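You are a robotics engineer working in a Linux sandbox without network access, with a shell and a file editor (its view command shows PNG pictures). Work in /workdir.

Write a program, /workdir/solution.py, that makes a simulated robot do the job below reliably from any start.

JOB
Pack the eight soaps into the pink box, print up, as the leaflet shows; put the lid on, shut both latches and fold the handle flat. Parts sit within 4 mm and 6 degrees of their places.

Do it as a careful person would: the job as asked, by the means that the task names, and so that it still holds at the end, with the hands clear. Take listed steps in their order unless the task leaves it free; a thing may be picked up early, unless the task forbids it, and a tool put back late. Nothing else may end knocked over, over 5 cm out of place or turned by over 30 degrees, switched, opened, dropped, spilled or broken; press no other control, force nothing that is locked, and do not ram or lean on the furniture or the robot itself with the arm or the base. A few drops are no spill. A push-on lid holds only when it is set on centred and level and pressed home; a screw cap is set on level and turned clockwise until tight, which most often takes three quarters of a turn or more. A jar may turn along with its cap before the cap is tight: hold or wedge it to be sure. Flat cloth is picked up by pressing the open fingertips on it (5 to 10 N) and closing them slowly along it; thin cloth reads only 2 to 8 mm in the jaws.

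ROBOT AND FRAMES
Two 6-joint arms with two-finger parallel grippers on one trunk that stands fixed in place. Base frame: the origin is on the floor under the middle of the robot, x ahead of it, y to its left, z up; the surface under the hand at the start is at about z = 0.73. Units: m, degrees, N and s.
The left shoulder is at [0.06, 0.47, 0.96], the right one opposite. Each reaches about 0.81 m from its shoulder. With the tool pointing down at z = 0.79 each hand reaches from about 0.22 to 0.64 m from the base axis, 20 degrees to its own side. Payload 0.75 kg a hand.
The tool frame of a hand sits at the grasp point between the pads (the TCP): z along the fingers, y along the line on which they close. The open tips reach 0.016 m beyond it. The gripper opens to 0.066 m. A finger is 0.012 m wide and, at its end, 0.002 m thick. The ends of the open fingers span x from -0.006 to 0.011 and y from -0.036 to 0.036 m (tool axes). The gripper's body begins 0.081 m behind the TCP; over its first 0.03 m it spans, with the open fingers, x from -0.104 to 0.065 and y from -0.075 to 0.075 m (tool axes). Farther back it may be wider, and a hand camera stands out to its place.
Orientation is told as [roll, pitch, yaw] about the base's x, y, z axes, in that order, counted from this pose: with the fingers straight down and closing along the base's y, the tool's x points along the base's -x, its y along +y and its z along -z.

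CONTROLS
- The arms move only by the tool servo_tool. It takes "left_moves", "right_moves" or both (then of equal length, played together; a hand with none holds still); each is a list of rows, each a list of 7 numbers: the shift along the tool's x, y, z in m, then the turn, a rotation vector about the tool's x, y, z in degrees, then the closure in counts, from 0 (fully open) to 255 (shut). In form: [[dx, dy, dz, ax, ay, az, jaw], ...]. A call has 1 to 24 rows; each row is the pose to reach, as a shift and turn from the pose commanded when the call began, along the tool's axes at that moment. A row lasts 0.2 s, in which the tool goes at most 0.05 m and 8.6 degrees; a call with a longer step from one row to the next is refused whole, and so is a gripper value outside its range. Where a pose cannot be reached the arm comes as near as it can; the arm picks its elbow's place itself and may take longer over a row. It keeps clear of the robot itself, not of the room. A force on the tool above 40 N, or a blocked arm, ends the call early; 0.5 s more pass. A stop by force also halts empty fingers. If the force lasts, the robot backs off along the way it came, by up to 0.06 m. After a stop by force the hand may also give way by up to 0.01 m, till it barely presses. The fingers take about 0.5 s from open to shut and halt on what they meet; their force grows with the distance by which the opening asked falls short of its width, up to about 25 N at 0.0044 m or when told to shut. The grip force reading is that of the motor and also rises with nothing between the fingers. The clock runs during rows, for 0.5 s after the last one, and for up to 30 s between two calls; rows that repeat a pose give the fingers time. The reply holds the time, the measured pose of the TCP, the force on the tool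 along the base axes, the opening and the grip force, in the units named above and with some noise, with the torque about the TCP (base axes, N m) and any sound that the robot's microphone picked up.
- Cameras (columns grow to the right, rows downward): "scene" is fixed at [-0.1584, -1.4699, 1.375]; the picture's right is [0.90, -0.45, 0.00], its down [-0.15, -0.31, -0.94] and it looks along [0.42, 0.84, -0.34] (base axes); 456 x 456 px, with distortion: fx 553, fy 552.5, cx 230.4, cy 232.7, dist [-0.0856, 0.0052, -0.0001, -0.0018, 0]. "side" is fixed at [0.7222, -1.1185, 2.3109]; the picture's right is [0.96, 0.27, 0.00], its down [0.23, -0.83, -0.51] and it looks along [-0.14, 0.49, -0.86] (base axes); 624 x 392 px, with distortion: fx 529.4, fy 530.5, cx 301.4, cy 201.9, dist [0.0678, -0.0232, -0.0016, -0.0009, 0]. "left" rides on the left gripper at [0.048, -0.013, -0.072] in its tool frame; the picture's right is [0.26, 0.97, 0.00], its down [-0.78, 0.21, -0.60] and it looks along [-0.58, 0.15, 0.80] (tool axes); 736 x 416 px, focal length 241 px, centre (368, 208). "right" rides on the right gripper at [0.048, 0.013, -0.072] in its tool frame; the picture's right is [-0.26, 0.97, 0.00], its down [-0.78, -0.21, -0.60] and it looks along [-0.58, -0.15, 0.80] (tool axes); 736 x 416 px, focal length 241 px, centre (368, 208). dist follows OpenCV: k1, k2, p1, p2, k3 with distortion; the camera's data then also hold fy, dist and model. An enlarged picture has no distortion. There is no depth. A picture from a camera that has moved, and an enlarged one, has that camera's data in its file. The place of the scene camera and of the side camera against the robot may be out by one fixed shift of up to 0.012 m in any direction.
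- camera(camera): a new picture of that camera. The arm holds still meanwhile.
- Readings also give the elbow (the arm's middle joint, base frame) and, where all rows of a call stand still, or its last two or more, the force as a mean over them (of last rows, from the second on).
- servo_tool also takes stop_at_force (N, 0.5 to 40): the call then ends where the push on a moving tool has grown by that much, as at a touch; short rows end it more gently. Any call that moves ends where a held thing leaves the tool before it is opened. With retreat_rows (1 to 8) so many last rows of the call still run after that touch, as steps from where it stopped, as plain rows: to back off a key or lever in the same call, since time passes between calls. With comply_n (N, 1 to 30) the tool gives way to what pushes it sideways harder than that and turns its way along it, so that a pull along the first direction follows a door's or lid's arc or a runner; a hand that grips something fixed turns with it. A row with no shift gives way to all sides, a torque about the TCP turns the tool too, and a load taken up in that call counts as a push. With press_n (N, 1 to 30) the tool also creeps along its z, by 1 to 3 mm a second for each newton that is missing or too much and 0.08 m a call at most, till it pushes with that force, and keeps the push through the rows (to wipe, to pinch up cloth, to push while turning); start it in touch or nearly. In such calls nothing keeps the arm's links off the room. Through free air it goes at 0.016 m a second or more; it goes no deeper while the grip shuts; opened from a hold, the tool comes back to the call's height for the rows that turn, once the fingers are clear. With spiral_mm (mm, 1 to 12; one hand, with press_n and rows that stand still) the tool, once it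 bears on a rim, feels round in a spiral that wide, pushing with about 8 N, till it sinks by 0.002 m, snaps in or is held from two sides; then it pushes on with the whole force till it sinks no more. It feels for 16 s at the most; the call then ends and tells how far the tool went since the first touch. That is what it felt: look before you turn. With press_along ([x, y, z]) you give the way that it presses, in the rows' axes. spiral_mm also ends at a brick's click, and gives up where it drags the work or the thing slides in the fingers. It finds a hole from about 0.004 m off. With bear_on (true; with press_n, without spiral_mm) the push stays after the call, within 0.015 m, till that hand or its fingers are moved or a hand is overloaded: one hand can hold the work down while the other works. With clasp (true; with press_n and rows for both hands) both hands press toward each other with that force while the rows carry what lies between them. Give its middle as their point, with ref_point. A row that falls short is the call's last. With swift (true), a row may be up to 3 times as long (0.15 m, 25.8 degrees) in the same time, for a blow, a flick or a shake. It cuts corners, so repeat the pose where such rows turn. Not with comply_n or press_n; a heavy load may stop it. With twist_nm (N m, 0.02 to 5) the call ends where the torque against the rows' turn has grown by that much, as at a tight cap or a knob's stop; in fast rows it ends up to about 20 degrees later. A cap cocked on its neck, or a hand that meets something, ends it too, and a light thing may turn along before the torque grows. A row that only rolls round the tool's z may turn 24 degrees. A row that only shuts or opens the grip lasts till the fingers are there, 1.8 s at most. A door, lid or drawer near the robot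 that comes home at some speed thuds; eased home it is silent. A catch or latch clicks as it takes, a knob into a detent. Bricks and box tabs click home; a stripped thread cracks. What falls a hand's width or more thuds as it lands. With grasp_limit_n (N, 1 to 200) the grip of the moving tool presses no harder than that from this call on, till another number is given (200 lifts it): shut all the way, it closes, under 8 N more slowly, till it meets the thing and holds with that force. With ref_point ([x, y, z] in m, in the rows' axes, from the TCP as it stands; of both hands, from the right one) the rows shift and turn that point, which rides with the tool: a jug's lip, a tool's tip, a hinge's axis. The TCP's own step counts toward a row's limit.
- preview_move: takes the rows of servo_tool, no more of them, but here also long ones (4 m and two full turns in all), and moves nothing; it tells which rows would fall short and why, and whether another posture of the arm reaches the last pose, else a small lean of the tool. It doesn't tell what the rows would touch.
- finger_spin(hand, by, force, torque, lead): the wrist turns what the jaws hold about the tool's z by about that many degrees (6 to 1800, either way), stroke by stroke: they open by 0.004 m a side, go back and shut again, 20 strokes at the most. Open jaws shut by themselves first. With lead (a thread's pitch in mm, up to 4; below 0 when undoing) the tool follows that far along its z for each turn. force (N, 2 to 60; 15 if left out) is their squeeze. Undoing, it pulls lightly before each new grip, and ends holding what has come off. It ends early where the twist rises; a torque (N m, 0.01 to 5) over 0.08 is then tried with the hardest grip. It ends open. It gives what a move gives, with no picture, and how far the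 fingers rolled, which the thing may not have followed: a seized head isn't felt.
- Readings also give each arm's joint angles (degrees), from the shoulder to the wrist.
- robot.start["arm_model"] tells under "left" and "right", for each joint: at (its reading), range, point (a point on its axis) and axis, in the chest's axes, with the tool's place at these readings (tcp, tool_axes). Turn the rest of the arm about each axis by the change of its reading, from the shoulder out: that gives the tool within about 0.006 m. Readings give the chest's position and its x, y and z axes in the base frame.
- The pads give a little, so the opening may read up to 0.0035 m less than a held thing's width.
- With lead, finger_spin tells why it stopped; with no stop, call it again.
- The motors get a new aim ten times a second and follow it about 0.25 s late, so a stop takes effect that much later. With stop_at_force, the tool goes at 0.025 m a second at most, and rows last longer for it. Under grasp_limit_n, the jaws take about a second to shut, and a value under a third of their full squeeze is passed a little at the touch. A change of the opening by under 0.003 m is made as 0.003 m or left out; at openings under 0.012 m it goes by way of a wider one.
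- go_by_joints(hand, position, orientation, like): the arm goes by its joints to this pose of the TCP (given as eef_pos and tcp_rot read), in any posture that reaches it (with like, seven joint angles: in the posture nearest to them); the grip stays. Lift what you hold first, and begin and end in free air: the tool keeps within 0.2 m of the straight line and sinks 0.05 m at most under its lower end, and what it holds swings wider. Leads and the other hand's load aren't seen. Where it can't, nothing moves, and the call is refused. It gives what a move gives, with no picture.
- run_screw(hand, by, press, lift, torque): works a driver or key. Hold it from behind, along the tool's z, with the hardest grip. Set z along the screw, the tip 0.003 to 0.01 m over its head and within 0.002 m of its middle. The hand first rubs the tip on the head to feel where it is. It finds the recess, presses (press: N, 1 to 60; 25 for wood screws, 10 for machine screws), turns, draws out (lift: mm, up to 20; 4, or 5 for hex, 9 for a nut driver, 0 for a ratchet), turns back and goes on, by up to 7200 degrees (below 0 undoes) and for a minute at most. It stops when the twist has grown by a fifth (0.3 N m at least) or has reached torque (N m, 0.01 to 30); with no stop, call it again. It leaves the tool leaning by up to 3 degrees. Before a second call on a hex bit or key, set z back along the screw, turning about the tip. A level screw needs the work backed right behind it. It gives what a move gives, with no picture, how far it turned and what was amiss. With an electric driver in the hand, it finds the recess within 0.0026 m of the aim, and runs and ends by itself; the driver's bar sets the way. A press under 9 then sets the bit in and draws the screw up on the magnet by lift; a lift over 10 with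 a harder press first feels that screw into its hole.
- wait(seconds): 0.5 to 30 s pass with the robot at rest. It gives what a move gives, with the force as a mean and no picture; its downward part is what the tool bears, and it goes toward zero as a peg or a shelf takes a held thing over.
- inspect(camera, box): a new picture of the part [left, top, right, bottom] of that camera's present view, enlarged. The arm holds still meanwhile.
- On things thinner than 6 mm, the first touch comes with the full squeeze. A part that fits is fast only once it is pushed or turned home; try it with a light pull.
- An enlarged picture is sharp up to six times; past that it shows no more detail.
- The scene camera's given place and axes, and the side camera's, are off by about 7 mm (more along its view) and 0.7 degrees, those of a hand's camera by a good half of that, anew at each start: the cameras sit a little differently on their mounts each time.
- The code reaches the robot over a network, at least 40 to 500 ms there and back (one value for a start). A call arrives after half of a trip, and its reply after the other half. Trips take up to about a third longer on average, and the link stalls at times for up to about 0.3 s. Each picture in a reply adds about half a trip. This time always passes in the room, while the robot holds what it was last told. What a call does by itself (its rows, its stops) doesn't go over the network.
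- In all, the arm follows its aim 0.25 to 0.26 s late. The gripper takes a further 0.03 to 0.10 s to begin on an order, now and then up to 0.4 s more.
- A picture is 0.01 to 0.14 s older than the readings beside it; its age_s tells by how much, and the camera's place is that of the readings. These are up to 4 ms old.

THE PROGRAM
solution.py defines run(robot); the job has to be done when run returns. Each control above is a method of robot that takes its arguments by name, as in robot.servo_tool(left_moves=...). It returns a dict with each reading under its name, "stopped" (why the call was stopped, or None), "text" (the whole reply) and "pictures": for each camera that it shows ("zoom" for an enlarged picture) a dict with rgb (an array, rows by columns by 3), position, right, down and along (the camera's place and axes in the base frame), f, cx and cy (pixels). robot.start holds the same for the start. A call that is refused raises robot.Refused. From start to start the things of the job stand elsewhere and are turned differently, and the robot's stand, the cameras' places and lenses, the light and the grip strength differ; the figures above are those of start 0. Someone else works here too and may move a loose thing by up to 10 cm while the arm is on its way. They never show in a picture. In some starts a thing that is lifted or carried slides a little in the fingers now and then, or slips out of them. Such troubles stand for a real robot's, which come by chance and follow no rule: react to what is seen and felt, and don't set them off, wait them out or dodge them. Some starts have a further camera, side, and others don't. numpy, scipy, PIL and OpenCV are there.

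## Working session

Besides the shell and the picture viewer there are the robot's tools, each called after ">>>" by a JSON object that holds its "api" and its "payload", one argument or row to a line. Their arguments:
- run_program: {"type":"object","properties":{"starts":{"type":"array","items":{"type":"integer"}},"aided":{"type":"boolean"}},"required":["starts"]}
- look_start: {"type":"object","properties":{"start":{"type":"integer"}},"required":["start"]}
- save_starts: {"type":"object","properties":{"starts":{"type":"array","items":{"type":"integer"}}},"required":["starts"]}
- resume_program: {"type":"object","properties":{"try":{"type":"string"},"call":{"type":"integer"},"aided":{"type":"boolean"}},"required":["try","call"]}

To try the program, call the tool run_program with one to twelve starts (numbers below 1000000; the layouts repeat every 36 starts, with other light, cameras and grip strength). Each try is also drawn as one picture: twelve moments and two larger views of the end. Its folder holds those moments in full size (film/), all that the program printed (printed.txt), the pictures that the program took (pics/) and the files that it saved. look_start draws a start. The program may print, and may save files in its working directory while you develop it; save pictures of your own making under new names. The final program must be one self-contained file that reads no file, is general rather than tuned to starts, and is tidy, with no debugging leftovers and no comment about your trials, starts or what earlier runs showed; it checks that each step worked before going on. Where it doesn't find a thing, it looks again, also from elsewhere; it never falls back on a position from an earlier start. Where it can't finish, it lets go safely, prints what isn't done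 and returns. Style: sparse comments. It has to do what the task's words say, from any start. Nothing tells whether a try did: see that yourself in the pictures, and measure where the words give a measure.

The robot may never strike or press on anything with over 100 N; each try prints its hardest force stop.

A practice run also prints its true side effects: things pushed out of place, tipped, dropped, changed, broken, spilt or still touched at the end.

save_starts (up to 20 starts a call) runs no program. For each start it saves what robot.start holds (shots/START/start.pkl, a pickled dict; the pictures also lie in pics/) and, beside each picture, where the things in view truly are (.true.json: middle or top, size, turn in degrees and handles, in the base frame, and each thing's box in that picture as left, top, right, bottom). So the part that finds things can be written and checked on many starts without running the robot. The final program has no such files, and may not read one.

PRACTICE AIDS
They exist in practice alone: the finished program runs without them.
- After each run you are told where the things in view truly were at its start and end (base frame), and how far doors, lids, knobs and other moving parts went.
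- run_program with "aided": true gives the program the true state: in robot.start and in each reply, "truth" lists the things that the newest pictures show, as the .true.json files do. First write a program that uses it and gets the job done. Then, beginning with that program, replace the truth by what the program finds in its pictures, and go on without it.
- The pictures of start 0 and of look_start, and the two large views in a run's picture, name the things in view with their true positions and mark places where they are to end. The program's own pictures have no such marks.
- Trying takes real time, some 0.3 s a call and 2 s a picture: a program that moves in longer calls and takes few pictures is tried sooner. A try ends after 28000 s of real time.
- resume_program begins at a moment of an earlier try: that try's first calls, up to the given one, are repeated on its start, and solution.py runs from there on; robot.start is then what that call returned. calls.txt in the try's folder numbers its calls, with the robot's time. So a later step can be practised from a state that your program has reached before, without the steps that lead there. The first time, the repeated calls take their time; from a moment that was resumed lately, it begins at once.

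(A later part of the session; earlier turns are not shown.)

```bash
cd /workdir && cat dev/src/e_arm.py dev/src/d_room.py
```

```text
# ---------------------------------------------------------------- moving an arm

# How far each joint's command has to lead it, going up and going down, and how much that varies.
LEAD = np.array([[0.2, 1.6, 0.5, 0.1, 0.2, 0.4], [-0.2, -0.6, -0.4, -0.5, -0.3, -0.1]])
LEAD_RANGE = np.array([1.1, 1.5, 1.3, 1.5, 1.0, 1.3])


class Setback(Exception):
    """A step didn't work, or found things changed."""


def camera_mount(hand):
    side = 1 if hand == 'right' else -1
    axes = [[-0.256 * side, 0.9667, 0], [-0.7758, -0.2054 * side, -0.5966], [-0.5768, -0.1528 * side, 0.8025]]
    return pose((0.0483, 0.0129 * side, -0.0722), Rotation.from_matrix(np.transpose(axes)).as_matrix())


def camera_place(picture):
    return pose(picture['position'], np.c_[picture['right'], picture['down'], picture['along']])


class Arm:
    def __init__(self, robot, hand, estimate):
        self.robot, self.hand, self.estimate = robot, hand, estimate
        self.mount, self.balance = camera_mount(hand), 1.0
        self.held, self.grasp, self.opening, self.clicked = None, None, OPEN, False
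        self.lead, self.adrift = LEAD.copy(), False
        self.read(robot.start)
        self.command, self.learnt_at, self.given_mount = self.q, self.q, camera_mount(hand)
        self.given_mount[:, 3] = (inv(forward(hand, self.q)) @ camera_place(robot.start['pictures'][hand]))[:, 3]

    @property
    def load(self):
        return MASS[self.held.kind] if self.held else 0.0

    @property
    def tool(self):
        return self.estimate.tool(self.hand, self.q, self.load)

    @property
    def pressed(self):
        return norm(self.force) > 15

    def joints_for(self, T):
        return self.estimate.joints(self.hand, T, self.load)

    def points(self):
        own = gripper_points(self.gap)
        return np.vstack([own, apply(self.grasp, BODY[self.held.kind])]) if self.held else own

    def read(self, reply):
        R = Rotation.from_euler('xyz', reply[self.hand + '_tcp_rot'], degrees=True).as_matrix()
        self.q = joints(self.hand, pose(reply[self.hand + '_eef_pos'], R @ DOWN[:3, :3]))
        self.gap, self.posture = reply[self.hand + '_finger_gap'], reply[self.hand + '_joint angles']
        self.force = np.array(reply[self.hand + '_contact_force'])
        self.clicked |= 'click' in reply.get('text', '')
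        self.adrift |= 'out of reach' in reply.get('text', '')

    def play(self, commands, **options):
        """Runs through these commanded joint angles, one a row."""
        jaw = float(np.clip(255 * (1 - self.opening / OPEN), 0, 255))
        for first in range(0, len(commands), 24):
            part = np.array(commands[first:first + 24])
            steps = to_twist(inv(forward(self.hand, self.command)) @ forward(self.hand, part)) / spread(1, 1)
            reply = self.robot.servo_tool(**{self.hand + '_moves': [[*map(float, s), jaw] for s in steps]}, **options)
            self.read(reply)
            self.command = part[-1]
            if reply['stopped'] or np.abs(self.command - self.q).max() > 25:
                self.command = self.q
                raise Setback(f'the {self.hand} arm was stopped')

    def take_bearings(self):
        """Rows count from the commanded pose, which is no longer known once a row has fallen short."""
        T = forward(self.hand, self.q)
        angles = Rotation.from_matrix((T @ DOWN)[:3, :3]).as_euler('xyz', degrees=True)
        self.command, self.adrift = self.q, False
        self.read(self.robot.go_by_joints(hand=self.hand, position=T[:3, 3].tolist(), orientation=angles.tolist(),
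                                          like=list(self.posture)))

    def rows(self, corners, step, dwell=False):
        """Rows through these joint angles that ease in and out of each."""
        rows, corners = [], np.clip(corners, JOINT_LOW + [0, 1, 0, 0, 0, 0], JOINT_HIGH + 2)
        for a, b in zip([self.command, *corners], corners):
            for n in itertools.count(1):
                parts = np.linspace(0, 1, n + 1)
                way = a + np.outer(0.3 * parts + 0.35 * (1 - np.cos(np.pi * parts)), b - a)
                T = forward(self.hand, way)
                moves = to_twist(inv(T[:-1]) @ T[1:])
                if norm(moves[:, :3]).max() < step and norm(moves[:, 3:]).max() < min(8, 250 * step) * DEG:
                    break
            rows += list(way[1:]) + [b] * dwell
        return rows + [b] * (not dwell)

    def go(self, way, step=0.02, learn=True, dwell=False):
        """Moves through these joint readings, leading each joint by what its friction takes."""
        way, commands = [self.q, *way], [self.command]
        for a, b in zip(way, way[1:]):
            lead = np.where(np.abs(b - a) > 0.06, np.where(b > a, *self.lead), commands[-1] - b)
            commands.append(b + lead)
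        self.play(self.rows(commands[1:], step, dwell))
        if learn and not (self.pressed or self.adrift):
            change = way[-1] - way[-2]
            correction = 0.8 * (self.command - self.q - np.where(change > 0, *self.lead))
            used = np.array([change > 0.06, change < -0.06])
            # Far from where they were learnt, both leads of a joint are off alike.
            self.lead += correction * (used | (used.any(0) & (np.abs(self.q - self.learnt_at).max() > 12)))
            self.lead, self.learnt_at = np.clip(self.lead, LEAD - LEAD_RANGE, LEAD + LEAD_RANGE), self.q

    def press(self, T, force):
        """Moves to a pose on a surface, bearing down on it with this force."""
        q = self.joints_for(T)
        extra = force * bearing_down(self.hand, q)
        rising = np.where(np.abs(q - self.q) > 1, q > self.q, extra > 0)
        self.play(self.rows([q + extra + np.where(rising, *self.lead)], 0.01))

    def line(self, *targets, step=0.02, learn=False):
        """Moves straight to each of these true poses in turn."""
        way = []
        for a, b in zip([self.tool, *targets], targets):
            count = int(norm(a[:3, 3] - b[:3, 3]) / 0.04) + 1
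            way += list(self.joints_for(between(a, b, np.arange(1, count + 1) / count)))
        if joint_margin(np.array(way)).min() < -3:
            raise Setback(f'the {self.hand} arm cannot reach')
        self.go(way, step, learn)

    def miss(self, T, point=TIP):
        """How far this point of the tool is from where it would be at T, in base axes."""
        return (self.tool @ point)[:3, 3] - (T @ point)[:3, 3]

    def settle(self, T, point=TIP, across=0.0008, upright=0.003, tries=6):
        """Brings a point of the tool onto its place; the other joints make up for the sticky shoulder."""
        for _ in range(tries):
            miss, turned = self.miss(T, point), norm(to_twist(inv(T) @ self.tool)[3:]) / DEG
            if norm(miss[:2]) < across and abs(miss[2]) < upright and turned < 1.2:
                return True
            if self.pressed:
                break
            wanted = self.joints_for(T)
            at = self.estimate.tool(self.hand, wanted + np.eye(7)[:, 1:] * 0.01, self.load) @ point
            J = np.c_[at[1:, :3, 3] - at[0, :3, 3], to_twist(inv(at[0]) @ at[1:])[:, 3:]].T / 0.01
            J /= np.array([across, across, upright, *[1.2 * DEG] * 3])[:, None]
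            error, best = self.q - wanted, None
            for free in itertools.product((False, True), repeat=6):
                free, left = np.array(free), error.copy()
                if free.any():
                    left[free] = -np.linalg.lstsq(J[:, free], J[:, ~free] @ error[~free], rcond=None)[0]
                scatter = norm(J.T) * [0.05, 0.25, 0.12, 0.15, 0.12, 0.15] * free
                cost = norm(J @ left) ** 2 + norm(scatter) ** 2
                if best is None or cost < best[0]:
                    best = cost, wanted + left
            if np.abs(best[1] - self.q).max() <= 0.06:
                break
            self.go([best[1]])
        return norm(self.miss(T, point)[:2]) < 2 * across

    def raised(self, q, height):
        T = shift(z=height) @ forward(self.hand, q)
        wrist = T[:3, 3] - HAND * T[:3, 2] - SHOULDER[self.hand]
        room = np.sqrt(0.595 ** 2 - wrist[2] ** 2)
        T[:2, 3] -= unit(wrist[:2]) * max(norm(wrist[:2]) - room, 0)
        return np.clip(joints(self.hand, T), JOINT_LOW, JOINT_HIGH) if height else q

    def travel(self, T, layout):
        """Goes to T by the lowest way that clears the things of the layout."""
        goal, points, best = self.joints_for(T), self.points(), None
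        if joint_margin(goal) < -3:
            raise Setback(f'the {self.hand} arm cannot reach')
        for up, down in sorted(itertools.product((0, 0.03, 0.06, 0.1, 0.14, 0.19, 0.25), repeat=2), key=sum):
            corners = [self.q, self.raised(self.q, up), self.raised(goal, down), goal]
            way = np.vstack([np.linspace(a, b, int(np.abs(b - a).max() / 2.5) + 2) for a, b in zip(corners, corners[1:])])
            tools = self.estimate.tool(self.hand, way, self.load)
            clouds = apply(tools, points)
            room = np.c_[gaps(layout, clouds), clouds[..., 2].min(1) - TABLE]
            need = 0.025
            for end in (0, -1):
                away = norm(clouds - clouds[end])[:, ::8].max(1) - np.abs(tools[:, 2, 3] - tools[end, 2, 3])
                need = np.minimum(need, room[end] - 0.002 + 0.3 * np.maximum(away - 0.03, 0)[:, None])
            slack = (room - need).min()
            if best is None or slack > best[0]:
                best = slack, [b for a, b in zip(corners, corners[1:]) if b is not a]
            if slack >= 0:
                break
        if best[0] < -0.02:
            raise Setback(f'the {self.hand} arm finds no clear way')
        if self.adrift:
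            self.take_bearings()
        self.go(best[1], 0.03 if self.held else 0.045, dwell=True)

    def fingers(self, opening, **options):
        self.opening = opening
        self.play([self.command] * 3, **options)

    def picture(self):
        for _ in range(3):
            before = self.tool
            picture = self.robot.camera(camera=self.hand)['pictures'][self.hand]
            self.q = joints(self.hand, camera_place(picture) @ inv(self.given_mount))
            if (np.abs(to_twist(inv(before) @ self.tool)) < spread(0.0007, 0.2)).all():
                break
        view = View(picture, self.balance)
        view.hand, view.q, view.load, view.mount = self.hand, self.q, self.load, self.mount
        self.estimate.follow(self.hand, self.q)
        return view


# ---------------------------------------------------------------- clearances

# Each thing as upright prisms: half length, half width, corner radius, bottom, top.
PRISMS = {kind: [(length / 2 + 0.004, width / 2, 0.002, -height, 0)] for kind, (length, width, height) in SOAP.items()}
PRISMS['lid'] = [(*LID_OUT, 0, 0.021), (0.161, 0.038, 0, 0, 0.018), (0.058, 0.005, 0, 0, 0.057)]
PRISMS['box'] = [(0.123, 0.073, 0.026, 0, 0.048), (0.134, 0.083, 0.032, 0.055, 0.13), (*RIM_OUT, 0.132, BOX_HEIGHT),
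                 (0.165, 0.046, 0, 0.095, 0.14)]
PRISMS['leaflet'] = [(0.08, 0.215, 0, 0, 0.3)]
PRISMS['platform'] = [(0.165, 0.65, 0, 0.83, 0.93)]
LEANING = turn('y', 27) @ shift(0.08)


def prism_points(a, b, r, bottom, top):
    ring = outline_points((a, b, r), 0, int(2 * a / 0.03) + 2, int(2 * b / 0.03) + 2, 2 if r > 0.01 else 1)[0]
    inner = grid(*(np.linspace(-c, c, int(2 * c / 0.05) + 2)[1:-1] for c in (a, b)), [bottom])
    return np.vstack([ring + [0, 0, bottom], ring + [0, 0, top], inner])


BODY = {kind: np.vstack([prism_points(*prism) for prism in prisms]) for kind, prisms in PRISMS.items()}
# With what the box overhangs, and the room that the lid needs to be lifted.
SPACE = {**BODY, 'box': np.vstack([BODY['box'], BODY['box'][BODY['box'][:, 2] > 0.135] * [1, 1, 0.1]]),
         'lid': np.vstack([BODY['lid'], prism_points(0.161, 0.038, 0, 0.1, 0.135), prism_points(*LID_OUT, 0.1, 0.135)])}


def gripper_points(gap):
    # Lower edges of the finger rail and of the two cameras: x, y and height over the tips.
    edges = (((-0.018, 0.02, 0.09), (-0.018, 0.075, 0.09), 5), ((0.018, 0.02, 0.09), (0.018, 0.075, 0.09), 5),
             ((0.018, 0.075, 0.115), (-0.018, 0.075, 0.115), 2), ((0.05, 0.016, 0.089), (0.065, 0.016, 0.101), 2),
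             ((0.065, 0.016, 0.115), (0.065, 0.016, 0.13), 2), ((-0.102, 0.022, 0.111), (-0.06, 0.022, 0.131), 5),
             ((-0.111, 0.022, 0.132), (-0.09, 0.022, 0.155), 2), ((0.032, 0.025, 0.14), (0.032, 0.025, 0.26), 4),
             ((-0.032, 0.025, 0.16), (-0.032, 0.025, 0.26), 3))
    body = np.vstack([np.linspace(*edge) for edge in edges]) * [1, 1, -1] + [0, 0, TIP[2, 3]]
    half = np.vstack([finger_points(gap), body])
    return np.vstack([half, half * [1, -1, 1]])


def gaps(layout, points):
    """The least distance of each cloud of points to each thing of a layout {thing: pose}."""
    result = []
    for thing, T in layout.items():
        local = apply(inv(T), points)
        least = 1.0
        for *outline, bottom, top in PRISMS[thing.kind]:
            out = outline_distance(local, np.array(outline))
            over = np.maximum(bottom - local[..., 2], local[..., 2] - top)
            distance = np.hypot(np.maximum(out, 0), np.maximum(over, 0)) + np.minimum(np.maximum(out, over), 0)
            least = np.minimum(least, distance.min(-1))
        result.append(least)
    return np.stack(result, -1)


def wall_gap(points):
    """The least distance to the walls of each cloud of points that reaches into the box, in the box's frame."""
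    height = np.minimum(points[..., 2:] / BOX_HEIGHT, 1)
    inside = -outline_distance(points, FOOT_IN + height * (RIM_IN - FOOT_IN))
    over = points[..., 2] - BOX_HEIGHT
    return np.where((inside > 0) & (over > 0), np.hypot(inside, over), np.maximum(inside, over)).min(-1)


def without(layout, *things):
    return {thing: T for thing, T in layout.items() if thing not in things}


def grip_pose(tilt, offset=0.0, depth=0.014):
    """The tool in a thing's frame: tips this far along x and under the top, pointing toward x by tilt."""
    return shift(offset, 0, -depth) @ turn('y', -tilt) @ DOWN @ inv(TIP)
```

```bash
cd /workdir && cat dev/src/f_plan.py; cat dev/dbg.py dev/r1.py dev/r6.py dev/build.py dev/lt.py dev/pv.py
```

```text
# ---------------------------------------------------------------- making room and bringing things into reach

HOVER = shift(0, 0, 0.045)
WORK_Y = (-0.86, 0.4)
EFFORT = {'red': 3, 'green': 3, 'cream': 3, 'lid': 4, 'box': 7, 'leaflet': np.inf, 'platform': np.inf}
ELBOW_ROOM = {'box': 0.018, 'lid': 0.008, 'leaflet': 0.01, 'platform': 0.004, **dict.fromkeys(SOAP, 0.003)}


class Hold:
    """A way to take hold of a thing: to carry it, to drag it by its top, or to slide it by its rim."""

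    def __init__(self, how, hand, grip, cost, opening=OPEN):
        self.how, self.hand, self.grip, self.cost, self.opening = how, hand, grip, cost, opening
        self.points = gripper_points(opening)


class Move:
    def __init__(self, thing, hold, goal, cost, blockers, volume):
        self.thing, self.hold, self.goal, self.cost = thing, hold, goal, cost
        self.blockers, self.volume = blockers, volume


def either_way(how, hands, grips, opening=OPEN):
    return [Hold(how, hand, turn('z', flip) @ grip, cost, opening)
            for hand in hands for grip, cost in grips for flip in (0, 180)]


SOAP_HOLDS = either_way('carry', HANDS, [(grip_pose(tilt, offset, 0.017), 1 + tilt / 60 - 20 * offset)
                                         for tilt, offset in ((0, 0), (15, 0), (30, 0), (40, -0.012))])
LID_HOLDS = either_way('carry', ['right'], [(shift(z=0.055) @ grip_pose(tilt, 0, 0.016), 1 + tilt / 30)
                                            for tilt in (0, 12, 25)], 0.04)
BOX_HOLDS = either_way('slide', ['right'], [(shift(x, y, BOX_HEIGHT) @ grip_pose(tilt, 0, 0.014), 1 + tilt / 40 + 5 * abs(x))
                                            for x in (-0.06, 0, 0.06) for y in (-0.09, 0.09) for tilt in (0, 20)], 0.045)


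def drag_holds(T):
    """Fingertips on a soap's top: leaning away from the shoulder, and nearer its end, for a far one."""
    holds = []
    for hand in HANDS:
        away = T[:3, 3] - SHOULDER[hand]
        heading, near_end = np.arctan2(away[1], away[0]) / DEG, -np.sign(away @ T[:3, 0])
        leans = [(-10, 0, 0)] + [(tilt, heading + aside, along) for aside in (0, -25, 25)
                                 for tilt, along in ((15, 0), (30, 0), (42, 0.012), (52, 0.028))]
        holds += [Hold('drag', hand, shift(near_end * along) @ turn('z', yaw - yaw_of(T)) @ grip_pose(tilt, -0.004, 0),
                       2.5 + abs(tilt) / 60 + abs(yaw - heading) / 100, 0.02) for tilt, yaw, along in leans]
    return holds


class Planner:
    def __init__(self, estimate, layout, front, failures=()):
        self.estimate, self.layout, self.front, self.failures = estimate, layout, front, failures

    def holds(self, thing):
        if thing.kind in SOAP:
            return SOAP_HOLDS + drag_holds(self.layout[thing])
        return LID_HOLDS if thing.kind == 'lid' else BOX_HOLDS

    def reach_cost(self, hand, tools, lowest):
        """For each row of tool poses: nothing if well within reach, endless if not all are reached."""
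        cost = np.full(len(tools), np.inf)
        near = (joints(hand, tools)[..., 2] > -6).all(1)
        if near.any():
            q = self.estimate.joints(hand, tools[near], 0.2)
            margin = np.min([joint_margin(q) - 2, q[..., 1] - lowest, q[..., 2] - 15], (0, 2))
            smooth = (np.ptp(q[..., 3:], axis=1) < 170).all(1) | (tools.shape[1] < 3)
            cost[near] = np.where((margin > 0) & smooth, 0.5 * ramp(-margin, -15, 0), np.inf)
        for T in self.failures:
            cost += 1.5 * (norm(tools[:, 0] - T).max(1) < 0.2) * (norm(tools[:, 0, :3, 3] - T[:3, 3]) < 0.015)
        return cost

    def holding(self, hold, ways, others):
        """Cost and things in the way of the gripper, for each row of the thing's poses."""
        tools = ways @ hold.grip
        if hold.how == 'carry':
            tools = np.concatenate([tools, HOVER @ tools], 1)
        cost = self.reach_cost(hold.hand, tools, 13 if hold.how == 'drag' else 10)
        fine, blocked = np.isfinite(cost), np.zeros((len(ways), len(others)), bool)
        if fine.any():
            points = apply(tools[fine, :ways.shape[1]], hold.points).reshape(fine.sum(), -1, 3)
            room = gaps(others, points)
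            blocked[fine] = room < [ELBOW_ROOM[thing.kind] for thing in others]
            cost[fine] += 0.5 * ramp(-room.min(1), -0.015, 0)
        return cost, blocked

    def gripping(self, places, holds, others, fixed=()):
        """Cost of, things in the way of, and choice of the best of these holds at each place."""
        costs, blocks = zip(*(self.holding(hold, places[:, None], others) for hold in holds))
        costs = np.array(costs) + np.array([[hold.cost] for hold in holds])
        best = (costs + self.effort(np.array(blocks), others, fixed)).argmin(0)
        each = np.arange(len(places))
        return costs[best, each], np.array(blocks)[best, each], best

    @staticmethod
    def effort(blocked, others, fixed):
        return np.where(blocked, [np.inf if thing in fixed else EFFORT[thing.kind] for thing in others], 0).sum(-1)

    def places(self, thing, xs, ys, yaws):
        places = flat(*grid(xs, ys, yaws).T, thing.table_z)
        a, b = PRISMS[thing.kind][0][:2]
        feet = apply(places, grid([-a, a], [-b, b], [0]) * 0.75)
        return places[(feet[..., 0].min(1) > self.front) & (feet[..., 1].min(1) > WORK_Y[0])
                      & (feet[..., 1].max(1) < WORK_Y[1])]

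    def moves(self, thing, holds, goals, cost=0.0, blocked=False, fixed=()):
        """The best moves to any of these goals, one for each set of things in the way."""
        here, others, body = self.layout[thing], without(self.layout, thing), SPACE[thing.kind]
        if not len(goals):
            return []
        room = gaps(others, apply(goals, body))
        cost = cost + 0.6 * ramp(-room.min(1), -0.03, -0.01) + norm(goals[:, :2, 3] - here[:2, 3])
        blocked = blocked | (room < 0.01)
        usable = np.isfinite(cost + self.effort(blocked, others, fixed))
        goals, cost, blocked, found, swept = goals[usable], cost[usable], blocked[usable], {}, None
        for hold in holds if len(goals) else []:
            start_cost, start_blocked = self.holding(hold, here[None, None], others)
            if not np.isfinite(start_cost + self.effort(start_blocked, others, fixed))[0]:
                continue
            if hold.how == 'carry':
                ways, in_way = goals[:, None], blocked | start_blocked
            else:
                if swept is None:
                    swept = np.stack([between(here, goal, np.linspace(0, 1, 9)) for goal in goals])
                    room = np.min([gaps(others, apply(swept[:, i], body)) for i in range(1, 9)], 0)
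                    brushed = room < np.minimum(0.008, gaps(others, apply(here, body)) - 0.001)
                ways, in_way = swept[:, ::2], blocked | brushed
            way_cost, way_blocked = self.holding(hold, ways, others)
            in_way = in_way | way_blocked
            total = cost + hold.cost + start_cost + way_cost + self.effort(in_way, others, fixed)
            if hold.how == 'drag':
                total += np.where(np.abs(wrap(yaw_of(goals) - yaw_of(here))) < 1, 0, np.inf)
            for i in np.argsort(total)[:60]:
                blockers = tuple(itertools.compress(others, in_way[i]))
                if total[i] < (found[blockers].cost if blockers in found else np.inf):
                    way = np.stack([here, goals[i]]) if hold.how == 'carry' else swept[i]
                    volume = np.concatenate([apply(way @ hold.grip, hold.points), apply(way, body)], 1)
                    found[blockers] = Move(thing, hold, goals[i], total[i], blockers, volume.reshape(-1, 3))
        return sorted(found.values(), key=lambda move: move.cost)

    def nearby(self, thing):
        x, y, yaw = *self.layout[thing][:2, 3], yaw_of(self.layout[thing])
        steps = np.array([-0.2, -0.16, -0.125, -0.095, -0.07, -0.045, -0.02, 0, 0.02, 0.045, 0.07, 0.1, 0.14, 0.2])
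        if thing.kind in SOAP:
            return self.places(thing, x + steps[:-3], y + steps, [yaw])
        return self.places(thing, x + steps[1:-2:2], y + steps[1::2], yaw + np.array([0, -25, 25, -60, 60]))

    def clearing(self, thing, pending=()):
        """Moves that take a thing out of the way of the pending moves, to where it can be taken again."""
        goals, others = self.nearby(thing), without(self.layout, thing)
        if thing.kind in SOAP:
            spread_out = self.places(thing, np.arange(0.27, 0.6, 0.04), np.arange(-0.75, 0.4, 0.04), [0, 90])
            goals = np.concatenate([goals, spread_out])
        for move in (move for move in pending if move.thing is not thing):
            volume = move.volume[move.volume[:, 2] < thing.table_z + PRISMS[thing.kind][-1][-1] + 0.03]
            volume = np.unique(np.round(volume / 0.008), axis=0) * 0.008
            if len(goals) and len(volume):
                goals = goals[gaps({thing: np.eye(4)}, apply(inv(goals), volume))[:, 0] > 0.018]
        if not len(goals):
            return []
        later = {**others, **{move.thing: move.goal for move in pending if move.thing.kind == 'box'}}
        fixed = [move.thing for move in pending if move.thing.kind != 'box' or len(pending) > 1]
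        if thing.kind == 'box':
            return self.moves(thing, BOX_HOLDS, goals, fixed=fixed)
        cost, blocked, _ = self.gripping(goals, SOAP_HOLDS if thing.kind in SOAP else LID_HOLDS, later, fixed)
        cost += self.effort(blocked, later, fixed + [other for other in later if other.kind == 'box'])
        return self.moves(thing, self.holds(thing), goals, cost - 1, fixed=fixed)

    def first_step(self, moves, pending=()):
        """The best of these moves if its way is free, else a move that helps to free it."""
        for move in moves[:4 if not pending else 2]:
            if not move.blockers:
                return move
            for blocker in move.blockers if len(pending) < 3 else ():
                step = self.first_step(self.clearing(blocker, (*pending, move)), (*pending, move))
                if step:
                    return step
        return None

    def taking(self, thing, holds, fixed):
        """The move, without a goal, of picking a thing up where it lies."""
        here, others = self.layout[thing], without(self.layout, thing)
        cost, blocked, choice = self.gripping(here[None], holds, others, fixed)
        cost, hold = (cost + self.effort(blocked, others, fixed))[0] - 1, holds[choice[0]]
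        blockers = tuple(itertools.compress(others, blocked[0]))
        return [Move(thing, hold, None, cost, blockers, apply(here @ hold.grip, hold.points))] if cost < np.inf else []

    def toward_pick(self, soaps, holds, fixed):
        """The next move toward picking up one of these soaps with one of these holds."""
        moves = [move for soap in soaps for move in self.taking(soap, holds, fixed)]
        if all(move.blockers for move in moves):
            for soap in soaps:
                others = without(self.layout, soap)
                goals = np.concatenate([self.nearby(soap), self.places(
                    soap, np.arange(0.27, 0.47, 0.02), np.arange(-0.12, 0.13, 0.02), np.arange(0, 360, 30))])
                cost, blocked, _ = self.gripping(goals, holds, others, fixed)
                moves += self.moves(soap, self.holds(soap), goals, cost - 1, blocked, fixed)
                if not self.taking(soap, SOAP_HOLDS, list(others)):
                    for move in self.clearing(soap):
                        move.cost += 1.5
                        moves += [move] if move.hold.how == 'drag' and not set(move.blockers) & set(fixed) else []
        return self.first_step(sorted(moves, key=lambda move: move.cost))

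    def stranded(self, soap, box, place):
        """Whether the box, standing at this place, would keep both arms from a soap."""
        fixed = {thing: T for thing, T in self.layout.items() if thing is soap or EFFORT[thing.kind] == np.inf}
        then, now = (Planner(self.estimate, {**fixed, box: T}, self.front) for T in (place, self.layout[box]))
        if then.taking(soap, SOAP_HOLDS, [box]):
            return False
        return bool(now.taking(soap, SOAP_HOLDS, [box])) or all(move.blockers for move in then.clearing(soap))

    def toward_box_place(self, box, goals, cost):
        """The next move toward having the box at the best of these places."""
        moves = self.moves(box, BOX_HOLDS, goals, cost)[:4]
        for move in moves:
            stranded = tuple(thing for thing in self.layout if thing.kind in SOAP and thing not in move.blockers
                             and self.stranded(thing, box, move.goal))
            move.blockers, move.cost = stranded + move.blockers, move.cost + 5 * len(stranded)
        return self.first_step(sorted(moves, key=lambda move: move.cost))


import pickle, time, traceback
np.set_printoptions(suppress=True, precision=4, linewidth=170)
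LOG = []
import builtins
_f = open('log.txt', 'w'); EVENTS = []
def print(*a, **k):
    builtins.print(*a, **k, file=_f); _f.flush(); s = ' '.join(map(str, a))
    if s.startswith(('Setback', 'Not done', 'The box is', 'Traceback', 'regrip')) or '] !' in s or 'Error' in s: EVENTS.append(f'[{SPY[0].n}]' + s.strip()[-600 if 'Error' in s else 0:].replace('Setback: ', '').replace('the ', ''))
SPY = []
class Spy:
    def __init__(s, r): s.r, s.start, s.Refused, s.n, s.truth = r, r.start, r.Refused, 0, {}
    def __getattr__(s, k):
        def f(**kw):
            rep = getattr(s.r, k)(**kw); s.n += 1
            for l in rep['text'].split('\n'):
                if any(w in l.lower() for w in ('reach', 'sound', 'hear', 'stopped', 'click', 'thud', 'slip', 'left the')): print(f'   [{s.n}] !', l[:200])
            if rep.get('truth') and k == 'camera': s.truth = rep['truth']
            return rep
        return f
def report(job):
    for t in job.things + [job.leaflet]: print('  ', t.kind, t.known, job.estimate.x[t.slots].round(3), end=';')
    print()
_obs = Scene.observe
def observe(self, arm):
    v = _obs(self, arm)
    LOG.append(dict(n=arm.robot.n, hand=arm.hand, q=v.q, load=v.load, gap=arm.gap, mount=v.mount, balance=arm.balance, grasp=v.grasp, cam=self.camera(v), truth=arm.robot.truth,
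                    poses=[(t.kind, self.pose(t), t.known) for t in self.things], seen=[(self.things.index(t), s.T, s.information, s.match, s.seen) for t, s in v.sightings.items()]))
    print(f'   [{arm.robot.n}] {arm.hand[0]} sees', ' '.join(f'{t.kind[0]}{s.match:.2f}' for t, s in v.sightings.items()), 'lost:' + ''.join(t.kind[0] for t in self.things if t.found and not t.known) if any(t.found and not t.known for t in self.things) else '',
          '' if not arm.held else 'NOT IN HAND' if v.grasp is None else f'tip in {arm.held.kind} {((inv(v.grasp) @ TIP)[:3, 3] * 1000).round(1)} {Rotation.from_matrix((inv(v.grasp) @ inv(DOWN))[:3, :3]).as_euler("xyz", degrees=True).round(1)}')
    return v
Scene.observe = observe
GO = []
_go = Arm.go
def go(self, way, step=0.02, learn=True, dwell=False):
    q0, c0 = self.q, self.command
    _go(self, way, step, learn, dwell)
    GO.append(dict(n=self.robot.n, hand=self.hand, q0=q0, c0=c0, way=np.array(way), command=self.command, q=self.q, load=self.load, learn=learn, step=step, force=self.force))
Arm.go = go
def guarded(f):
    def run(robot):
        SPY.append(Spy(robot))
        try: f(SPY[0])
        except Exception: print(traceback.format_exc()[-900:])
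        builtins.print('; '.join(EVENTS)[-1100:], 'wall', round(time.time() - T0))
        pickle.dump(LOG, open('log.pkl', 'wb')); pickle.dump(GO, open('go.pkl', 'wb'))
    return run
def true_off(job, index):
    tr = job.arms['right'].robot.truth
    if not tr: return None
    tr = tr if isinstance(tr, list) else tr.get('things', tr)
    mid = lambda t: np.array(t['centre'])
    yaw = lambda t: t['yaw']
    try:
        b = [t for t in tr if t['name'] == 'storage box'][0]
        B = flat(*mid(b)[:2], yaw(b)); B = B @ turn('z', 180 * ((inv(B) @ job.pose(job.box))[0, 0] < 0))
        S = B @ slot_pose(index); c = (S @ up(-SOAP[SLOTS[index][0]][2] / 2))[:3, 3]
        s = min((t for t in tr if t['name'] == 'soap pack'), key=lambda t: norm(mid(t) - c))
        return (S[:3, :3].T @ (mid(s) - c) * 1000).round(1), round(wrap(yaw(s) - yaw_of(S), 180), 1)
    except Exception as e: return repr(e)
def resumed(robot, path=None):
    st = dict(robot.wait(seconds=0.5))
    if path:
        import sys, types
        class U(pickle.Unpickler):
            def find_class(s, m, n): return globals()[n] if n in ('Job', 'Arm', 'Thing', 'Estimate', 'Scene') else super().find_class(m, n)
        job = Job.__new__(Job); job.__dict__ = U(open(path, 'rb')).load()
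        job.pose = job.estimate.pose; job.robot = robot
        for t in job.things + [job.leaflet]: t.name = NAMES[t.kind]; t.__dict__.setdefault('lean', np.eye(4))
        for k, v in dict(surveyed=True, open_ends=[-90, 90], folded=False, tries=[0] * 8).items(): job.__dict__.setdefault(k, v)
        for a in job.arms.values(): a.robot = robot; a.clicked = False; a.read(st); a.__dict__.setdefault('learnt_at', a.q)
        return job
    st['pictures'] = {h: robot.camera(camera=h)['pictures'][h] for h in HANDS}
    robot.start = st
    return Job(robot)
def save(job, name='state.pkl'):
    import sys, types
    m = sys.modules.setdefault(Job.__module__, types.ModuleType(Job.__module__))
    for c in (Job, Arm, Thing, Estimate): setattr(m, c.__name__, c)
    rs = [a.robot for a in job.arms.values()]
    for a in job.arms.values(): a.robot = None
    pickle.dump({k: v for k, v in job.__dict__.items() if k not in ('pose', 'robot', 'filled')}, open(name, 'wb'))
    for a, r in zip(job.arms.values(), rs): a.robot = r
def zoom(job, arm, point, k=4):
    v = arm.picture() if False else None
    cam = arm.tool @ arm.mount; P = apply(inv(cam), [point])[0]; u = P[:2] / P[2] * 241.3 + [368, 208]
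    w, h = 368 / k, 208 / k; u = np.clip(u, [w, h], [736 - w, 416 - h])
    p = arm.robot.inspect(camera=arm.hand, box=[int(x) for x in (u[0] - w, u[1] - h, u[0] + w, u[1] + h)])['pictures']['zoom']
    LOG.append(dict(n=arm.robot.n, hand=arm.hand, cam=cam, zoom=(p['f'], p['cx'], p['cy']), poses=[(t.kind, job.pose(t), t.known) for t in job.things], q=arm.q, zaxes=camera_place(p), given=forward(arm.hand, arm.q) @ arm.given_mount))
    print('zoom', arm.robot.n)
def angles(arm):
    tr = arm.robot.truth; tr = tr if isinstance(tr, list) else tr.get('things', [])
    return [(t['name'].split()[-2][0] + t['name'].split()[-1][0], t['now']) for t in tr if 'now' in t] + [t['centre'][:2] + [t['yaw']] for t in tr if t['name'] == 'storage box']
def checkpoint(job):
    n = job.robot.n; save(job, f's{n}.pkl'); print('-- checkpoint', n, 'cpu', round(time.process_time()), 'wall', round(time.time() - T0))
T0 = time.time()
def true_lid(arm):
    tr = {t['name']: t for t in arm.robot.truth or []}
    return [(tr[k]['centre'], tr[k]['yaw'], tr[k].get('tilt')) for k in ('soap box lid', 'storage box') if k in tr]
@guarded
def run(robot):
    Job(robot).work()
@guarded
def run(robot):
    job = resumed(robot, '/workdir/runs/013_start4/on.pkl')
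    job.work()
import sys,os,textwrap,base64
os.chdir('/workdir')
def prints():
    s='# Grey pictures of the printed faces, 1 mm a pixel (JPEG).\nPRINT_PICTURES = {\n'
    for k in('red','green','cream'):
        t=base64.b64encode(open(f'dev/print_{k}.jpg','rb').read()).decode()
        s+=f"    '{k}': (\n"+''.join(f"        '{t[i:i+108]}'\n" for i in range(0,len(t),108))+'    ),\n'
    return s+'}\n\n'
def source(*extra):
    fs=sorted(os.listdir('dev/src')); fs=[f for f in fs if f.endswith('.py')]
    s=open('dev/src/'+fs[0]).read()+prints()+''.join(open('dev/src/'+f).read() for f in fs[1:])
    return s.rstrip()+'\n'+''.join('\n\n'+open(e).read() for e in extra)
if __name__=='__main__':
    open('solution.py','w').write(source(*sys.argv[1:])); open('dev/sol.py','w').write(source())
import sys,re,glob
r,a,b=sys.argv[1],int(sys.argv[2]),int(sys.argv[3]); on=False
for l in open(glob.glob(f'/workdir/runs/{r}*')[0]+'/log.txt'):
    m=re.match(r'\s*\[(\d+)\]',l)
    if m: on=a<=int(m[1])<=b
    if on: print(l.rstrip()[:170])
from lg import *
out=[]
for a in sys.argv[3:]:
    s,ns=a.split(':'); L=load(s if '_' in s else '022_start'+s)
    for n in ns.split(','):
        e=L[int(n)]; i=img(e); v=view(e); cv2.putText(i,s,(60,14),0,.5,(0,255,255),1)
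        for k,P,known in e['poses']:
            if abs(P[0,3])>.01: dots(i,v,inv(e['cam'])@P,FACE[k][::1 if k in('box','lid') else 5],(0,255,0) if known else (0,0,255))
        out.append(i)
mont(out,int(sys.argv[1]),'/workdir/pics/m.png',float(sys.argv[2]))
```

```bash
cd /workdir && cut -c1-220 dev/src/b_vision.py
```

```text
# ---------------------------------------------------------------- pictures

PRINT_CELL = 0.001
PRINTS = {kind: cv2.imdecode(np.frombuffer(base64.b64decode(text), np.uint8), 0).astype(np.float32)
          for kind, text in PRINT_PICTURES.items()}
# Glare on the film begins at these multiples of the wrapper's own brightness.
GLARE = {'red': 2.25, 'green': 2.25, 'cream': 1.3}


def blur(image, sigma):
    return cv2.GaussianBlur(image, (0, 0), sigma)


def sample(image, pixels):
    maps = (pixels - 0.5).astype(np.float32).reshape(-1, pixels.shape[-2], 2)
    return cv2.remap(image, maps, None, cv2.INTER_LINEAR).reshape(pixels.shape[:-1] + image.shape[2:])


class View:
    """A hand camera's picture. Poses given to the fitting functions are in this camera's frame."""

    def __init__(self, picture, balance=1.0):
        self.rgb = blur(np.minimum(picture['rgb'] * (balance / np.min(balance)), 255).astype(np.float32), 0.6)
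        self.grey = self.rgb.mean(2)
        self.f, self.centre = picture['f'], np.array([picture['cx'], picture['cy']])
        self.free = np.zeros(self.grey.shape, np.float32)
        self.free[4:-4, 4:-4] = 1

    def project(self, points):
        return points[..., :2] / np.maximum(points[..., 2:], 0.004) * self.f + self.centre

    def hide(self, points, margin=4):
        points = points[points[:, 2] > 0.01]
        if len(points) < 3:
            return
        hull = cv2.convexHull(np.round(self.project(points)).astype(np.int32))
        cv2.fillConvexPoly(self.free, hull, 0)
        cv2.polylines(self.free, [hull], True, 0, 2 * margin)

    def hide_fingers(self, mount, gap):
        for side in (1, -1):
            self.hide(apply(inv(mount), finger_points(gap, (0, 0.057, 0.072, 0.086)) * [1, side, 1]))

    def rectify(self, image, T, shape, cell):
        """The x-y plane of T as a picture with x to the right and y down, and where it is seen."""
        rows, columns = ((np.arange(n) - (n - 1) / 2) * cell for n in shape)
        points = rows[:, None, None] * T[:3, 1] + columns[:, None] * T[:3, 0] + T[:3, 3]
        pixels = self.project(points)
        coarse = 0.4 * cell * self.f / max(T[2, 3], 0.05)
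        seen = (sample(self.free, pixels) > 0.99) & (points[..., 2] > 0.02)
        return sample(blur(image, coarse) if coarse > 0.6 else image, pixels), seen.astype(np.float32)


class Sighting:
    """A thing's pose in the camera frame, with the information on a twist applied before it."""

    def __init__(self, T, information, match, seen):
        self.T, self.information, self.match, self.seen = T, information, match, seen


# ---------------------------------------------------------------- colours

def ramp(value, low, high):
    return np.clip((value - low) / (high - low), 0, 1)


def redness(rgb):
    return (rgb[..., 0] - rgb[..., 1]) / (rgb[..., 0] + rgb[..., 1] + 10)


def yellowness(rgb):
    return (rgb[..., 1] - rgb[..., 2]) / (rgb[..., 1] + rgb[..., 2] + 10)


def blueness(rgb):
    return (rgb[..., 2] - rgb[..., 0]) / (rgb[..., 2] + rgb[..., 0] + 10)


def pinkness(rgb):
    return np.exp(-((redness(rgb) - 0.15) / 0.095) ** 4)


def washed_out(rgb):
    return ramp(rgb[..., 0], 240, 250)


def colour_map(view, kind):
    red, yellow = redness(view.rgb), yellowness(view.rgb)
    if kind == 'red':
        return ramp(red, 0.2, 0.33)
    if kind == 'green':
        return ramp(-red, 0.03, 0.08) * ramp(yellow, 0.04, 0.12)
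    if kind == 'box':
        return pinkness(view.rgb) * ramp(-yellow, -0.08, -0.04)
    level = np.percentile(view.grey[view.free > 0], 35)
    bright = ramp(view.grey / level, 1.1, 1.4) * ramp(-np.abs(red), -0.09, -0.06)
    return bright * ramp(yellow, 0.01, 0.045) if kind == 'cream' else bright


def find_blobs(view, camera, kind, half, z, count, margin=0.012, cell=0.005):
    """Likely places (x, y, yaw, score) of a rectangle of this colour at height z, best first."""
    middle = np.array([0.55, -0.22])
    shape = (int(1.6 / cell) | 1, int(0.9 / cell) | 1)
    colour, seen = view.rectify(colour_map(view, kind), inv(camera) @ shift(*middle, z), shape, cell)
    colour = (colour - 0.4) * seen
    n = int((norm(half) + margin) / cell) + 1
    cells = grid(*[np.arange(-n, n + 1) * cell] * 2)[:, ::-1]
    yaws, scores = np.arange(0, 180, 7.5), []
    for yaw in yaws:
        outside = (np.abs(cells @ turn('z', yaw)[:2, :2]) - half).max(1).reshape(2 * n + 1, -1)
        kernel = np.where(outside < 0, 1, -0.5 * (outside < margin)) / (outside < 0).sum()
        scores.append(cv2.filter2D(colour, -1, kernel.astype(np.float32), borderType=cv2.BORDER_CONSTANT))
    best, turns, found = np.max(scores, 0), np.argmax(scores, 0), []
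    while len(found) < count and best.max() > 0.15:
        row, column = np.unravel_index(best.argmax(), shape)
        place = middle + (np.array([column, row]) - (np.array(shape[::-1]) - 1) / 2) * cell
        found.append((*place, yaws[turns[row, column]], best.max()))
        cv2.circle(best, (int(column), int(row)), int(1.8 * half[1] / cell), 0, -1)
    return found


# ---------------------------------------------------------------- soaps, by their print

def print_detail(patch, seen, sigma):
    def mean(image, s):
        return blur(image * seen, s) / (blur(seen, s) + 1e-3)

    detail = mean(patch, sigma) - mean(patch, 3.5 * sigma)
    energy = mean(detail ** 2, 9)
    return detail / np.sqrt(energy + 0.3 * energy[seen > 0].mean() + 1e-3)


def search_print(view, kind, T, reach, turns):
    """The poses near T at which the print fits best, one for each turn, best first."""
    cell = 2 * PRINT_CELL
    model = cv2.resize(PRINTS[kind], None, fx=0.5, fy=0.5, interpolation=cv2.INTER_AREA)
    model = print_detail(model, np.ones_like(model), 0.9)
    n, found = int(reach / cell), []
    for angle in turns:
        turned = T @ turn('z', angle)
        patch, seen = view.rectify(view.grey, turned, np.add(model.shape, 2 * n), cell)
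        if seen.sum() > 0.25 * model.size:
            scores = cv2.matchTemplate(print_detail(patch, seen, 0.9) * seen, model, cv2.TM_CCORR)
            _, score, _, (column, row) = cv2.minMaxLoc(scores)
            found.append((score, turned @ shift((column - n) * cell, (row - n) * cell)))
    return [T for _, T in sorted(found, key=lambda item: -item[0])]


def fit_print(view, kind, T):
    model = PRINTS[kind]
    rows, columns = ((np.arange(n) - (n - 1) / 2) * PRINT_CELL for n in model.shape)
    points = grid(rows, columns, [0.0])[:, [1, 0, 2]]
    finest = max(0.8, 0.7 * norm(T[:3, 3]) / view.f / PRINT_CELL)
    for sigma in (2.5, 2.5, 2, 2, 1.5, 1.5, 1, 1, 0, 0, 0):
        sigma = max(sigma, finest)
        patch, seen = view.rectify(view.grey, T, model.shape, PRINT_CELL)
        if seen.any():
            glare = blur(patch, 1) > GLARE[kind] * np.percentile(patch[seen > 0], 25)
            seen *= blur(glare * seen, 2) < 0.12
        weight = cv2.erode(seen, np.ones((3, 3)), borderValue=0).ravel()
        if weight.mean() < 0.2:
            return None
        wanted, got = print_detail(model, seen, sigma), print_detail(patch, seen, sigma)
        down, right = np.gradient((wanted + got) / 2, PRINT_CELL)
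        ray = points - inv(T)[:3, 3]
        slope = np.c_[right.ravel(), down.ravel()]
        slope = np.c_[slope, -(slope * ray[:, :2]).sum(1) / ray[:, 2]]
        J = np.c_[slope, np.cross(points, slope)]
        error = (wanted - got).ravel()
        robust = weight / (1 + blur((wanted - got) ** 2, 2).ravel() / 0.25)
        information = J.T * robust @ J / (10 * sigma ** 2 * (error ** 2 @ robust / robust.sum() + 0.02))
        normal = J.T * robust @ J + np.diag(spread(0.002, 1.5 if sigma > 1.8 else 4) ** -2)
        T = T @ from_twist(np.linalg.solve(normal, J.T @ (robust * error)))
    wanted, got = wanted.ravel() * weight, got.ravel() * weight
    back = adjoint(inv(T))
    return Sighting(T, back.T @ information @ back, wanted @ got / (norm(wanted) * norm(got)), weight.mean())


def see_soap(view, kind, T, reach=0.012, turns=(-8, -4, 0, 4, 8), tries=2):
    for guess in search_print(view, kind, T, reach, turns)[:tries]:
        sighting = fit_print(view, kind, guess)
        if sighting and 0.4 < sighting.match < 0.85:
            sighting = fit_print(view, kind, sighting.T)
        as_expected = sighting and (np.abs(to_twist(inv(T) @ sighting.T)) < spread(0.003, 4)).all()
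        if sighting and sighting.match > (0.45 if as_expected else 0.6):
            return sighting
    return None


# ---------------------------------------------------------------- fingers, box and lid, by their edges

def edge_pixels(view, T, points, along, outward):
    pixels = view.project(apply(T, points))
    normals = unit(view.project(apply(T, points + 1e-4 * along)) - pixels)[:, ::-1] * [1, -1]
    side = ((view.project(apply(T, points + 1e-4 * outward)) - pixels) * normals).sum(1)
    return pixels, normals * np.sign(side)[:, None]


def find_edges(view, pixels, normals, radius, rate):
    """How far along its normal the edge lies from each pixel, and how clear it is."""
    steps = np.arange(-radius - 2, radius + 2.01, 0.5)
    line = pixels[:, None] + steps[:, None] * normals[:, None]
    tangents = (normals[:, ::-1] * [1, -1])[:, None]
    profile = np.mean([sample(view.rgb, line + k * tangents) for k in (-3, -1.5, 0, 1.5, 3)], 0)
    slope, steps, each = norm(profile[:, 5:-3] - profile[:, 3:-5]), steps[4:-4], np.arange(len(pixels))
    score = rate(profile[:, :-8], profile[:, 8:]) * np.sqrt(slope / (slope.max(1, keepdims=True) + 1e-6))
    k = np.clip((score * np.exp(-0.5 * (steps / radius) ** 2)).argmax(1), 3, len(steps) - 4)
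    clear = score[each, k]
    k = k - 2 + np.argmax([slope[each, k + i] for i in range(-2, 3)], 0)
    a, b, c = (slope[each, k + i] for i in (-1, 0, 1))
    offsets = steps[k] + 0.5 * np.clip(0.5 * (a - c) / np.minimum(a - 2 * b + c, -1e-6), -1, 1)
    return offsets, clear * (sample(view.free, pixels + offsets[:, None] * normals) > 0.99)


def fit_edges(view, T, edges, radii, prior=spread(0.02, 5)):
    """edges(eye) gives the visible points, their directions along and outward, and a rating of colours."""
    moved = np.zeros(6)
    for radius in radii:
        points, along, outward, rate = edges(inv(T)[:3, 3])
        pixels, normals = edge_pixels(view, T, points, along, outward)
        offsets, clear = find_edges(view, pixels, normals, radius, rate)
        shown = (sample(view.free, pixels) > 0.99) & (apply(T, points)[:, 2] > 0.02)
        used = shown & (clear > 0.25)
        if used.sum() < 12:
            return None
        targets, normals = (pixels + offsets[:, None] * normals)[used], normals[used]
        for _ in range(5):
            P = apply(T, points[used])
            error = ((targets - view.project(P)) * normals).sum(1)
            slope = np.c_[normals, -(normals * P[:, :2]).sum(1) / P[:, 2]] * view.f / P[:, 2:]
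            J = np.c_[slope, np.cross(P, slope)]
            weight = 1 / (1 + (error / max(0.5, radius / 4 - 0.3)) ** 2)
            information = J.T * weight @ J
            step = np.linalg.solve(information + np.diag(prior ** -2.0), J.T @ (weight * error) - moved / prior ** 2)
            T, moved = from_twist(step) @ T, moved + step
    return Sighting(T, information, (np.abs(error) < 1).sum() / shown.sum(), shown.mean())


def pink_edge(inner, outer):
    return pinkness(inner) * ramp(np.abs(redness(inner) - redness(outer)), 0, 0.1)


def brighter(a, b):
    return np.log((a.sum(-1) + 10) / (b.sum(-1) + 10))


def finger_edges(gap):
    lines = (((0.00856, 0.0023, 0.01555), (0.01587, 0.01735, -0.02), np.linspace(0.08, 0.7, 10)),
             ((0.0079, -0.0001, 0.01555), (-0.00114, -0.0001, 0.01555), np.linspace(0.3, 0.75, 5)),
             ((-0.00114, -0.0001, 0.01555), (-0.02105, 0.0054, -0.04), np.linspace(0.08, 0.9, 12)))
    points = np.vstack([a + np.outer(parts, np.subtract(b, a)) for a, b, parts in lines])
    along = np.vstack([np.tile(np.subtract(b, a), (len(parts), 1)) for a, b, parts in lines])
    one = (points + [0, gap / 2, 0], along, points - [0, 0.008, -0.015])
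    both = [np.vstack([v, v * [1, -1, 1]]) for v in one]
    return lambda eye: (*both, lambda inner, outer: ramp(brighter(outer, inner), 0, 0.5))


def see_fingers(view, mount, gap):
    edges = finger_edges(gap)
    points, along, outward, _ = edges(None)
    T = inv(mount)
    normals = edge_pixels(view, T, points, along, outward)[1]
    shifts = grid(*[np.arange(-0.013, 0.0131, 0.001)] * 3)
    pixels = view.project(apply(T, points) + shifts[:, None])
    light = np.log(blur(view.grey, 1.5) + 5)
    score = np.clip(sample(light, pixels + 3 * normals) - sample(light, pixels - 3 * normals), -0.2, 0.35)
    return fit_edges(view, pose(shifts[score.sum(1).argmax()]) @ T, edges, (6, 4, 3, 3), spread(0.006, 0.3))


def box_edges(eye):
    def ray_at(points, z):
        return points + (eye - points) * (z - points[:, 2:]) / (eye[2] - points[:, 2:] + 1e-9)

    def facing(points, outward):
        return (unit(eye - points) * outward).sum(1)

    top, opening = outline_points(RIM_OUT, BOX_HEIGHT), outline_points(RIM_IN, BOX_HEIGHT)
    skirt, foot = outline_points(RIM_OUT, BOX_HEIGHT - SKIRT), outline_points(FOOT_OUT, 0.001)
    ends = grid([1, -1], np.linspace(-0.8, 0.8, 6), [1]) * BRACKET
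    bracket = ends, np.sign(ends) * [1, 0, 0]
    parts = ((opening, np.full(len(opening[0]), True)),
             (top, facing(*top) < 0),
             (skirt, (facing(*skirt) > 0.02) & (facing(*skirt) < 0.2) & (np.abs(skirt[0][:, 1]) > 0.065)),
             (foot, (facing(*foot) > 0.2) & (np.abs(foot[0][:, 1]) > 0.065)
              & (outline_distance(ray_at(foot[0], BOX_HEIGHT - SKIRT), RIM_OUT) > 0.004)),
             (bracket, (facing(*bracket) < 0) & (outline_distance(ray_at(ends, BOX_HEIGHT), RIM_OUT) > 0.003)))
    points, outward = (np.vstack([part[i][visible] for part, visible in parts]) for i in (0, 1))
    is_opening = (np.arange(len(points)) < len(opening[0]))[:, None]

    def rate(inner, outer):
        return np.where(is_opening, np.maximum(pinkness(outer), washed_out(outer)) * ramp(brighter(outer, inner), 0, 0.2),
                        np.maximum(pink_edge(inner, outer), washed_out(inner) * ramp(brighter(inner, outer), 0, 0.25)))

    return points, np.cross([0, 0, 1], outward), outward, rate


LID_PROFILE = np.array([[0, 0], [0, 0.0107], [0.0009, 0.0127], [0.002, 0.0135]])


def lid_edges(eye):
    points, outward = outline_points(LID_OUT, 0, 36, corner=8)
    rays = unit(eye - points)
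    near = (rays * outward).sum(1)
    keep = (np.abs(points[:, 1]) > 0.052) & ((near > 0.2) | (rays[:, 2] > 0.25))
    points, outward, near = points[keep], outward[keep], near[keep]
    rings = points - LID_PROFILE[:, None, :1] * outward + LID_PROFILE[:, None, 1:] * [0, 0, 1]
    outermost = (((rings - eye) * outward).sum(-1) / np.maximum(eye[2] - rings[..., 2], 0.01)).argmax(0) * (near < 0)

    def rate(inner, outer):
        contrast = np.maximum(ramp(brighter(inner, outer), 0, 0.25), ramp(redness(outer) - redness(inner), 0.03, 0.1))
        return contrast * ramp(-redness(inner), -0.09, -0.05)

    return (rings[outermost, np.arange(len(points))], np.cross([0, 0, 1], outward),
            outward - np.outer(near, [0, 0, 1]), rate)


def wall_edges(eye):
    """The foot of the box and the upright outlines of its corners, where the lid and the latches don't hide them."""
    foot, outward = outline_points(FOOT_OUT, 0, 0, 0, 30)
    rising = outline_points(RIM_IN + FOOT_OUT - FOOT_IN, BOX_HEIGHT, 0, 0, 30)[0] - foot
    shown = ((eye - foot) * np.cross(np.cross([0, 0, 1], outward), rising)).sum(1) > 0
    turning, parts = np.flatnonzero(shown != np.roll(shown, 1)), np.linspace(0.1, 0.8, 10)
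    corners = np.repeat(turning, len(parts))
    upright = foot[corners] + np.tile(parts, len(turning))[:, None] * rising[corners], rising[corners], outward[corners]
    foot, outward = outline_points(FOOT_OUT, 0.001, 8, 4, 2)
    near = (unit(eye - foot) * outward).sum(1) > 0.2
    level = foot[near], np.cross([0, 0, 1], outward[near]), outward[near] - [0, 0, 1]
    points, along, outward = (np.vstack(pair) for pair in zip(upright, level))
    x, y, z = np.abs(ray := np.linspace(points, eye, 80)).transpose(2, 0, 1)
    hidden = (((outline_distance(ray, LID_OUT) < 0.004) & (np.abs(z - 0.146) < 0.016))
              | ((np.abs(x - 0.165) < 0.024) & (y < 0.035) & (np.abs(z - 0.126) < 0.031))
              | ((x < 0.165) & (y < 0.049) & (np.abs(z - 0.128) < 0.012))).any(0)
    return points[~hidden], along[~hidden], outward[~hidden], pink_edge


def bracket_edges(eye):
    """The dark gaps over and under the bar that carries a latch, which show from about its own height."""
    points = grid([np.sign(eye[0]) * 0.1595], np.linspace(-0.03, 0.03, 8) if eye[2] < 0.16 else [], [0.1292, 0.138])
    return (points, np.zeros_like(points) + [0, 1, 0], (points - [0, 0, 0.134]) * [0, 0, 1],
            lambda inner, outer: pinkness(inner) * ramp(brighter(inner, outer), 0, 0.3))


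def closed_edges(eye):
    """The box with its lid on."""
    seat = np.array([0, 0, LID_SEAT])
    points, *rest = lid_edges(eye - seat)
    *edges, rates = zip((points + seat, *rest), wall_edges(eye), bracket_edges(eye))
    part = np.repeat([0, 1, 2], [len(points) for points in edges[0]])[:, None]
    return (*map(np.vstack, edges), lambda inner, outer: np.choose(part, [rate(inner, outer) for rate in rates]))


def search_outline(view, T, edges, reach=54):
    """T shifted across the picture to where the edges fit best."""
    points, along, outward, rate = edges(inv(T)[:3, 3])
    if not len(points):
        return T
    pixels, normals = edge_pixels(view, T, points, along, outward)
    shifts = grid(*[np.arange(-reach, reach + 1, 2)] * 2)
    pixels, across = pixels[:, None] + shifts, 3 * normals[:, None]
    score = rate(sample(view.rgb, pixels - across), sample(view.rgb, pixels + across)) * sample(view.free, pixels)
    return shift(*shifts[score.sum(0).argmax()] * np.median(apply(T, points)[:, 2]) / view.f) @ T


def see_outline(view, T, edges, radii=(12, 8, 6, 4, 3, 3), match=0.5):
    sighting = fit_edges(view, T, edges, radii)
    return sighting if sighting and sighting.match > match else None
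```

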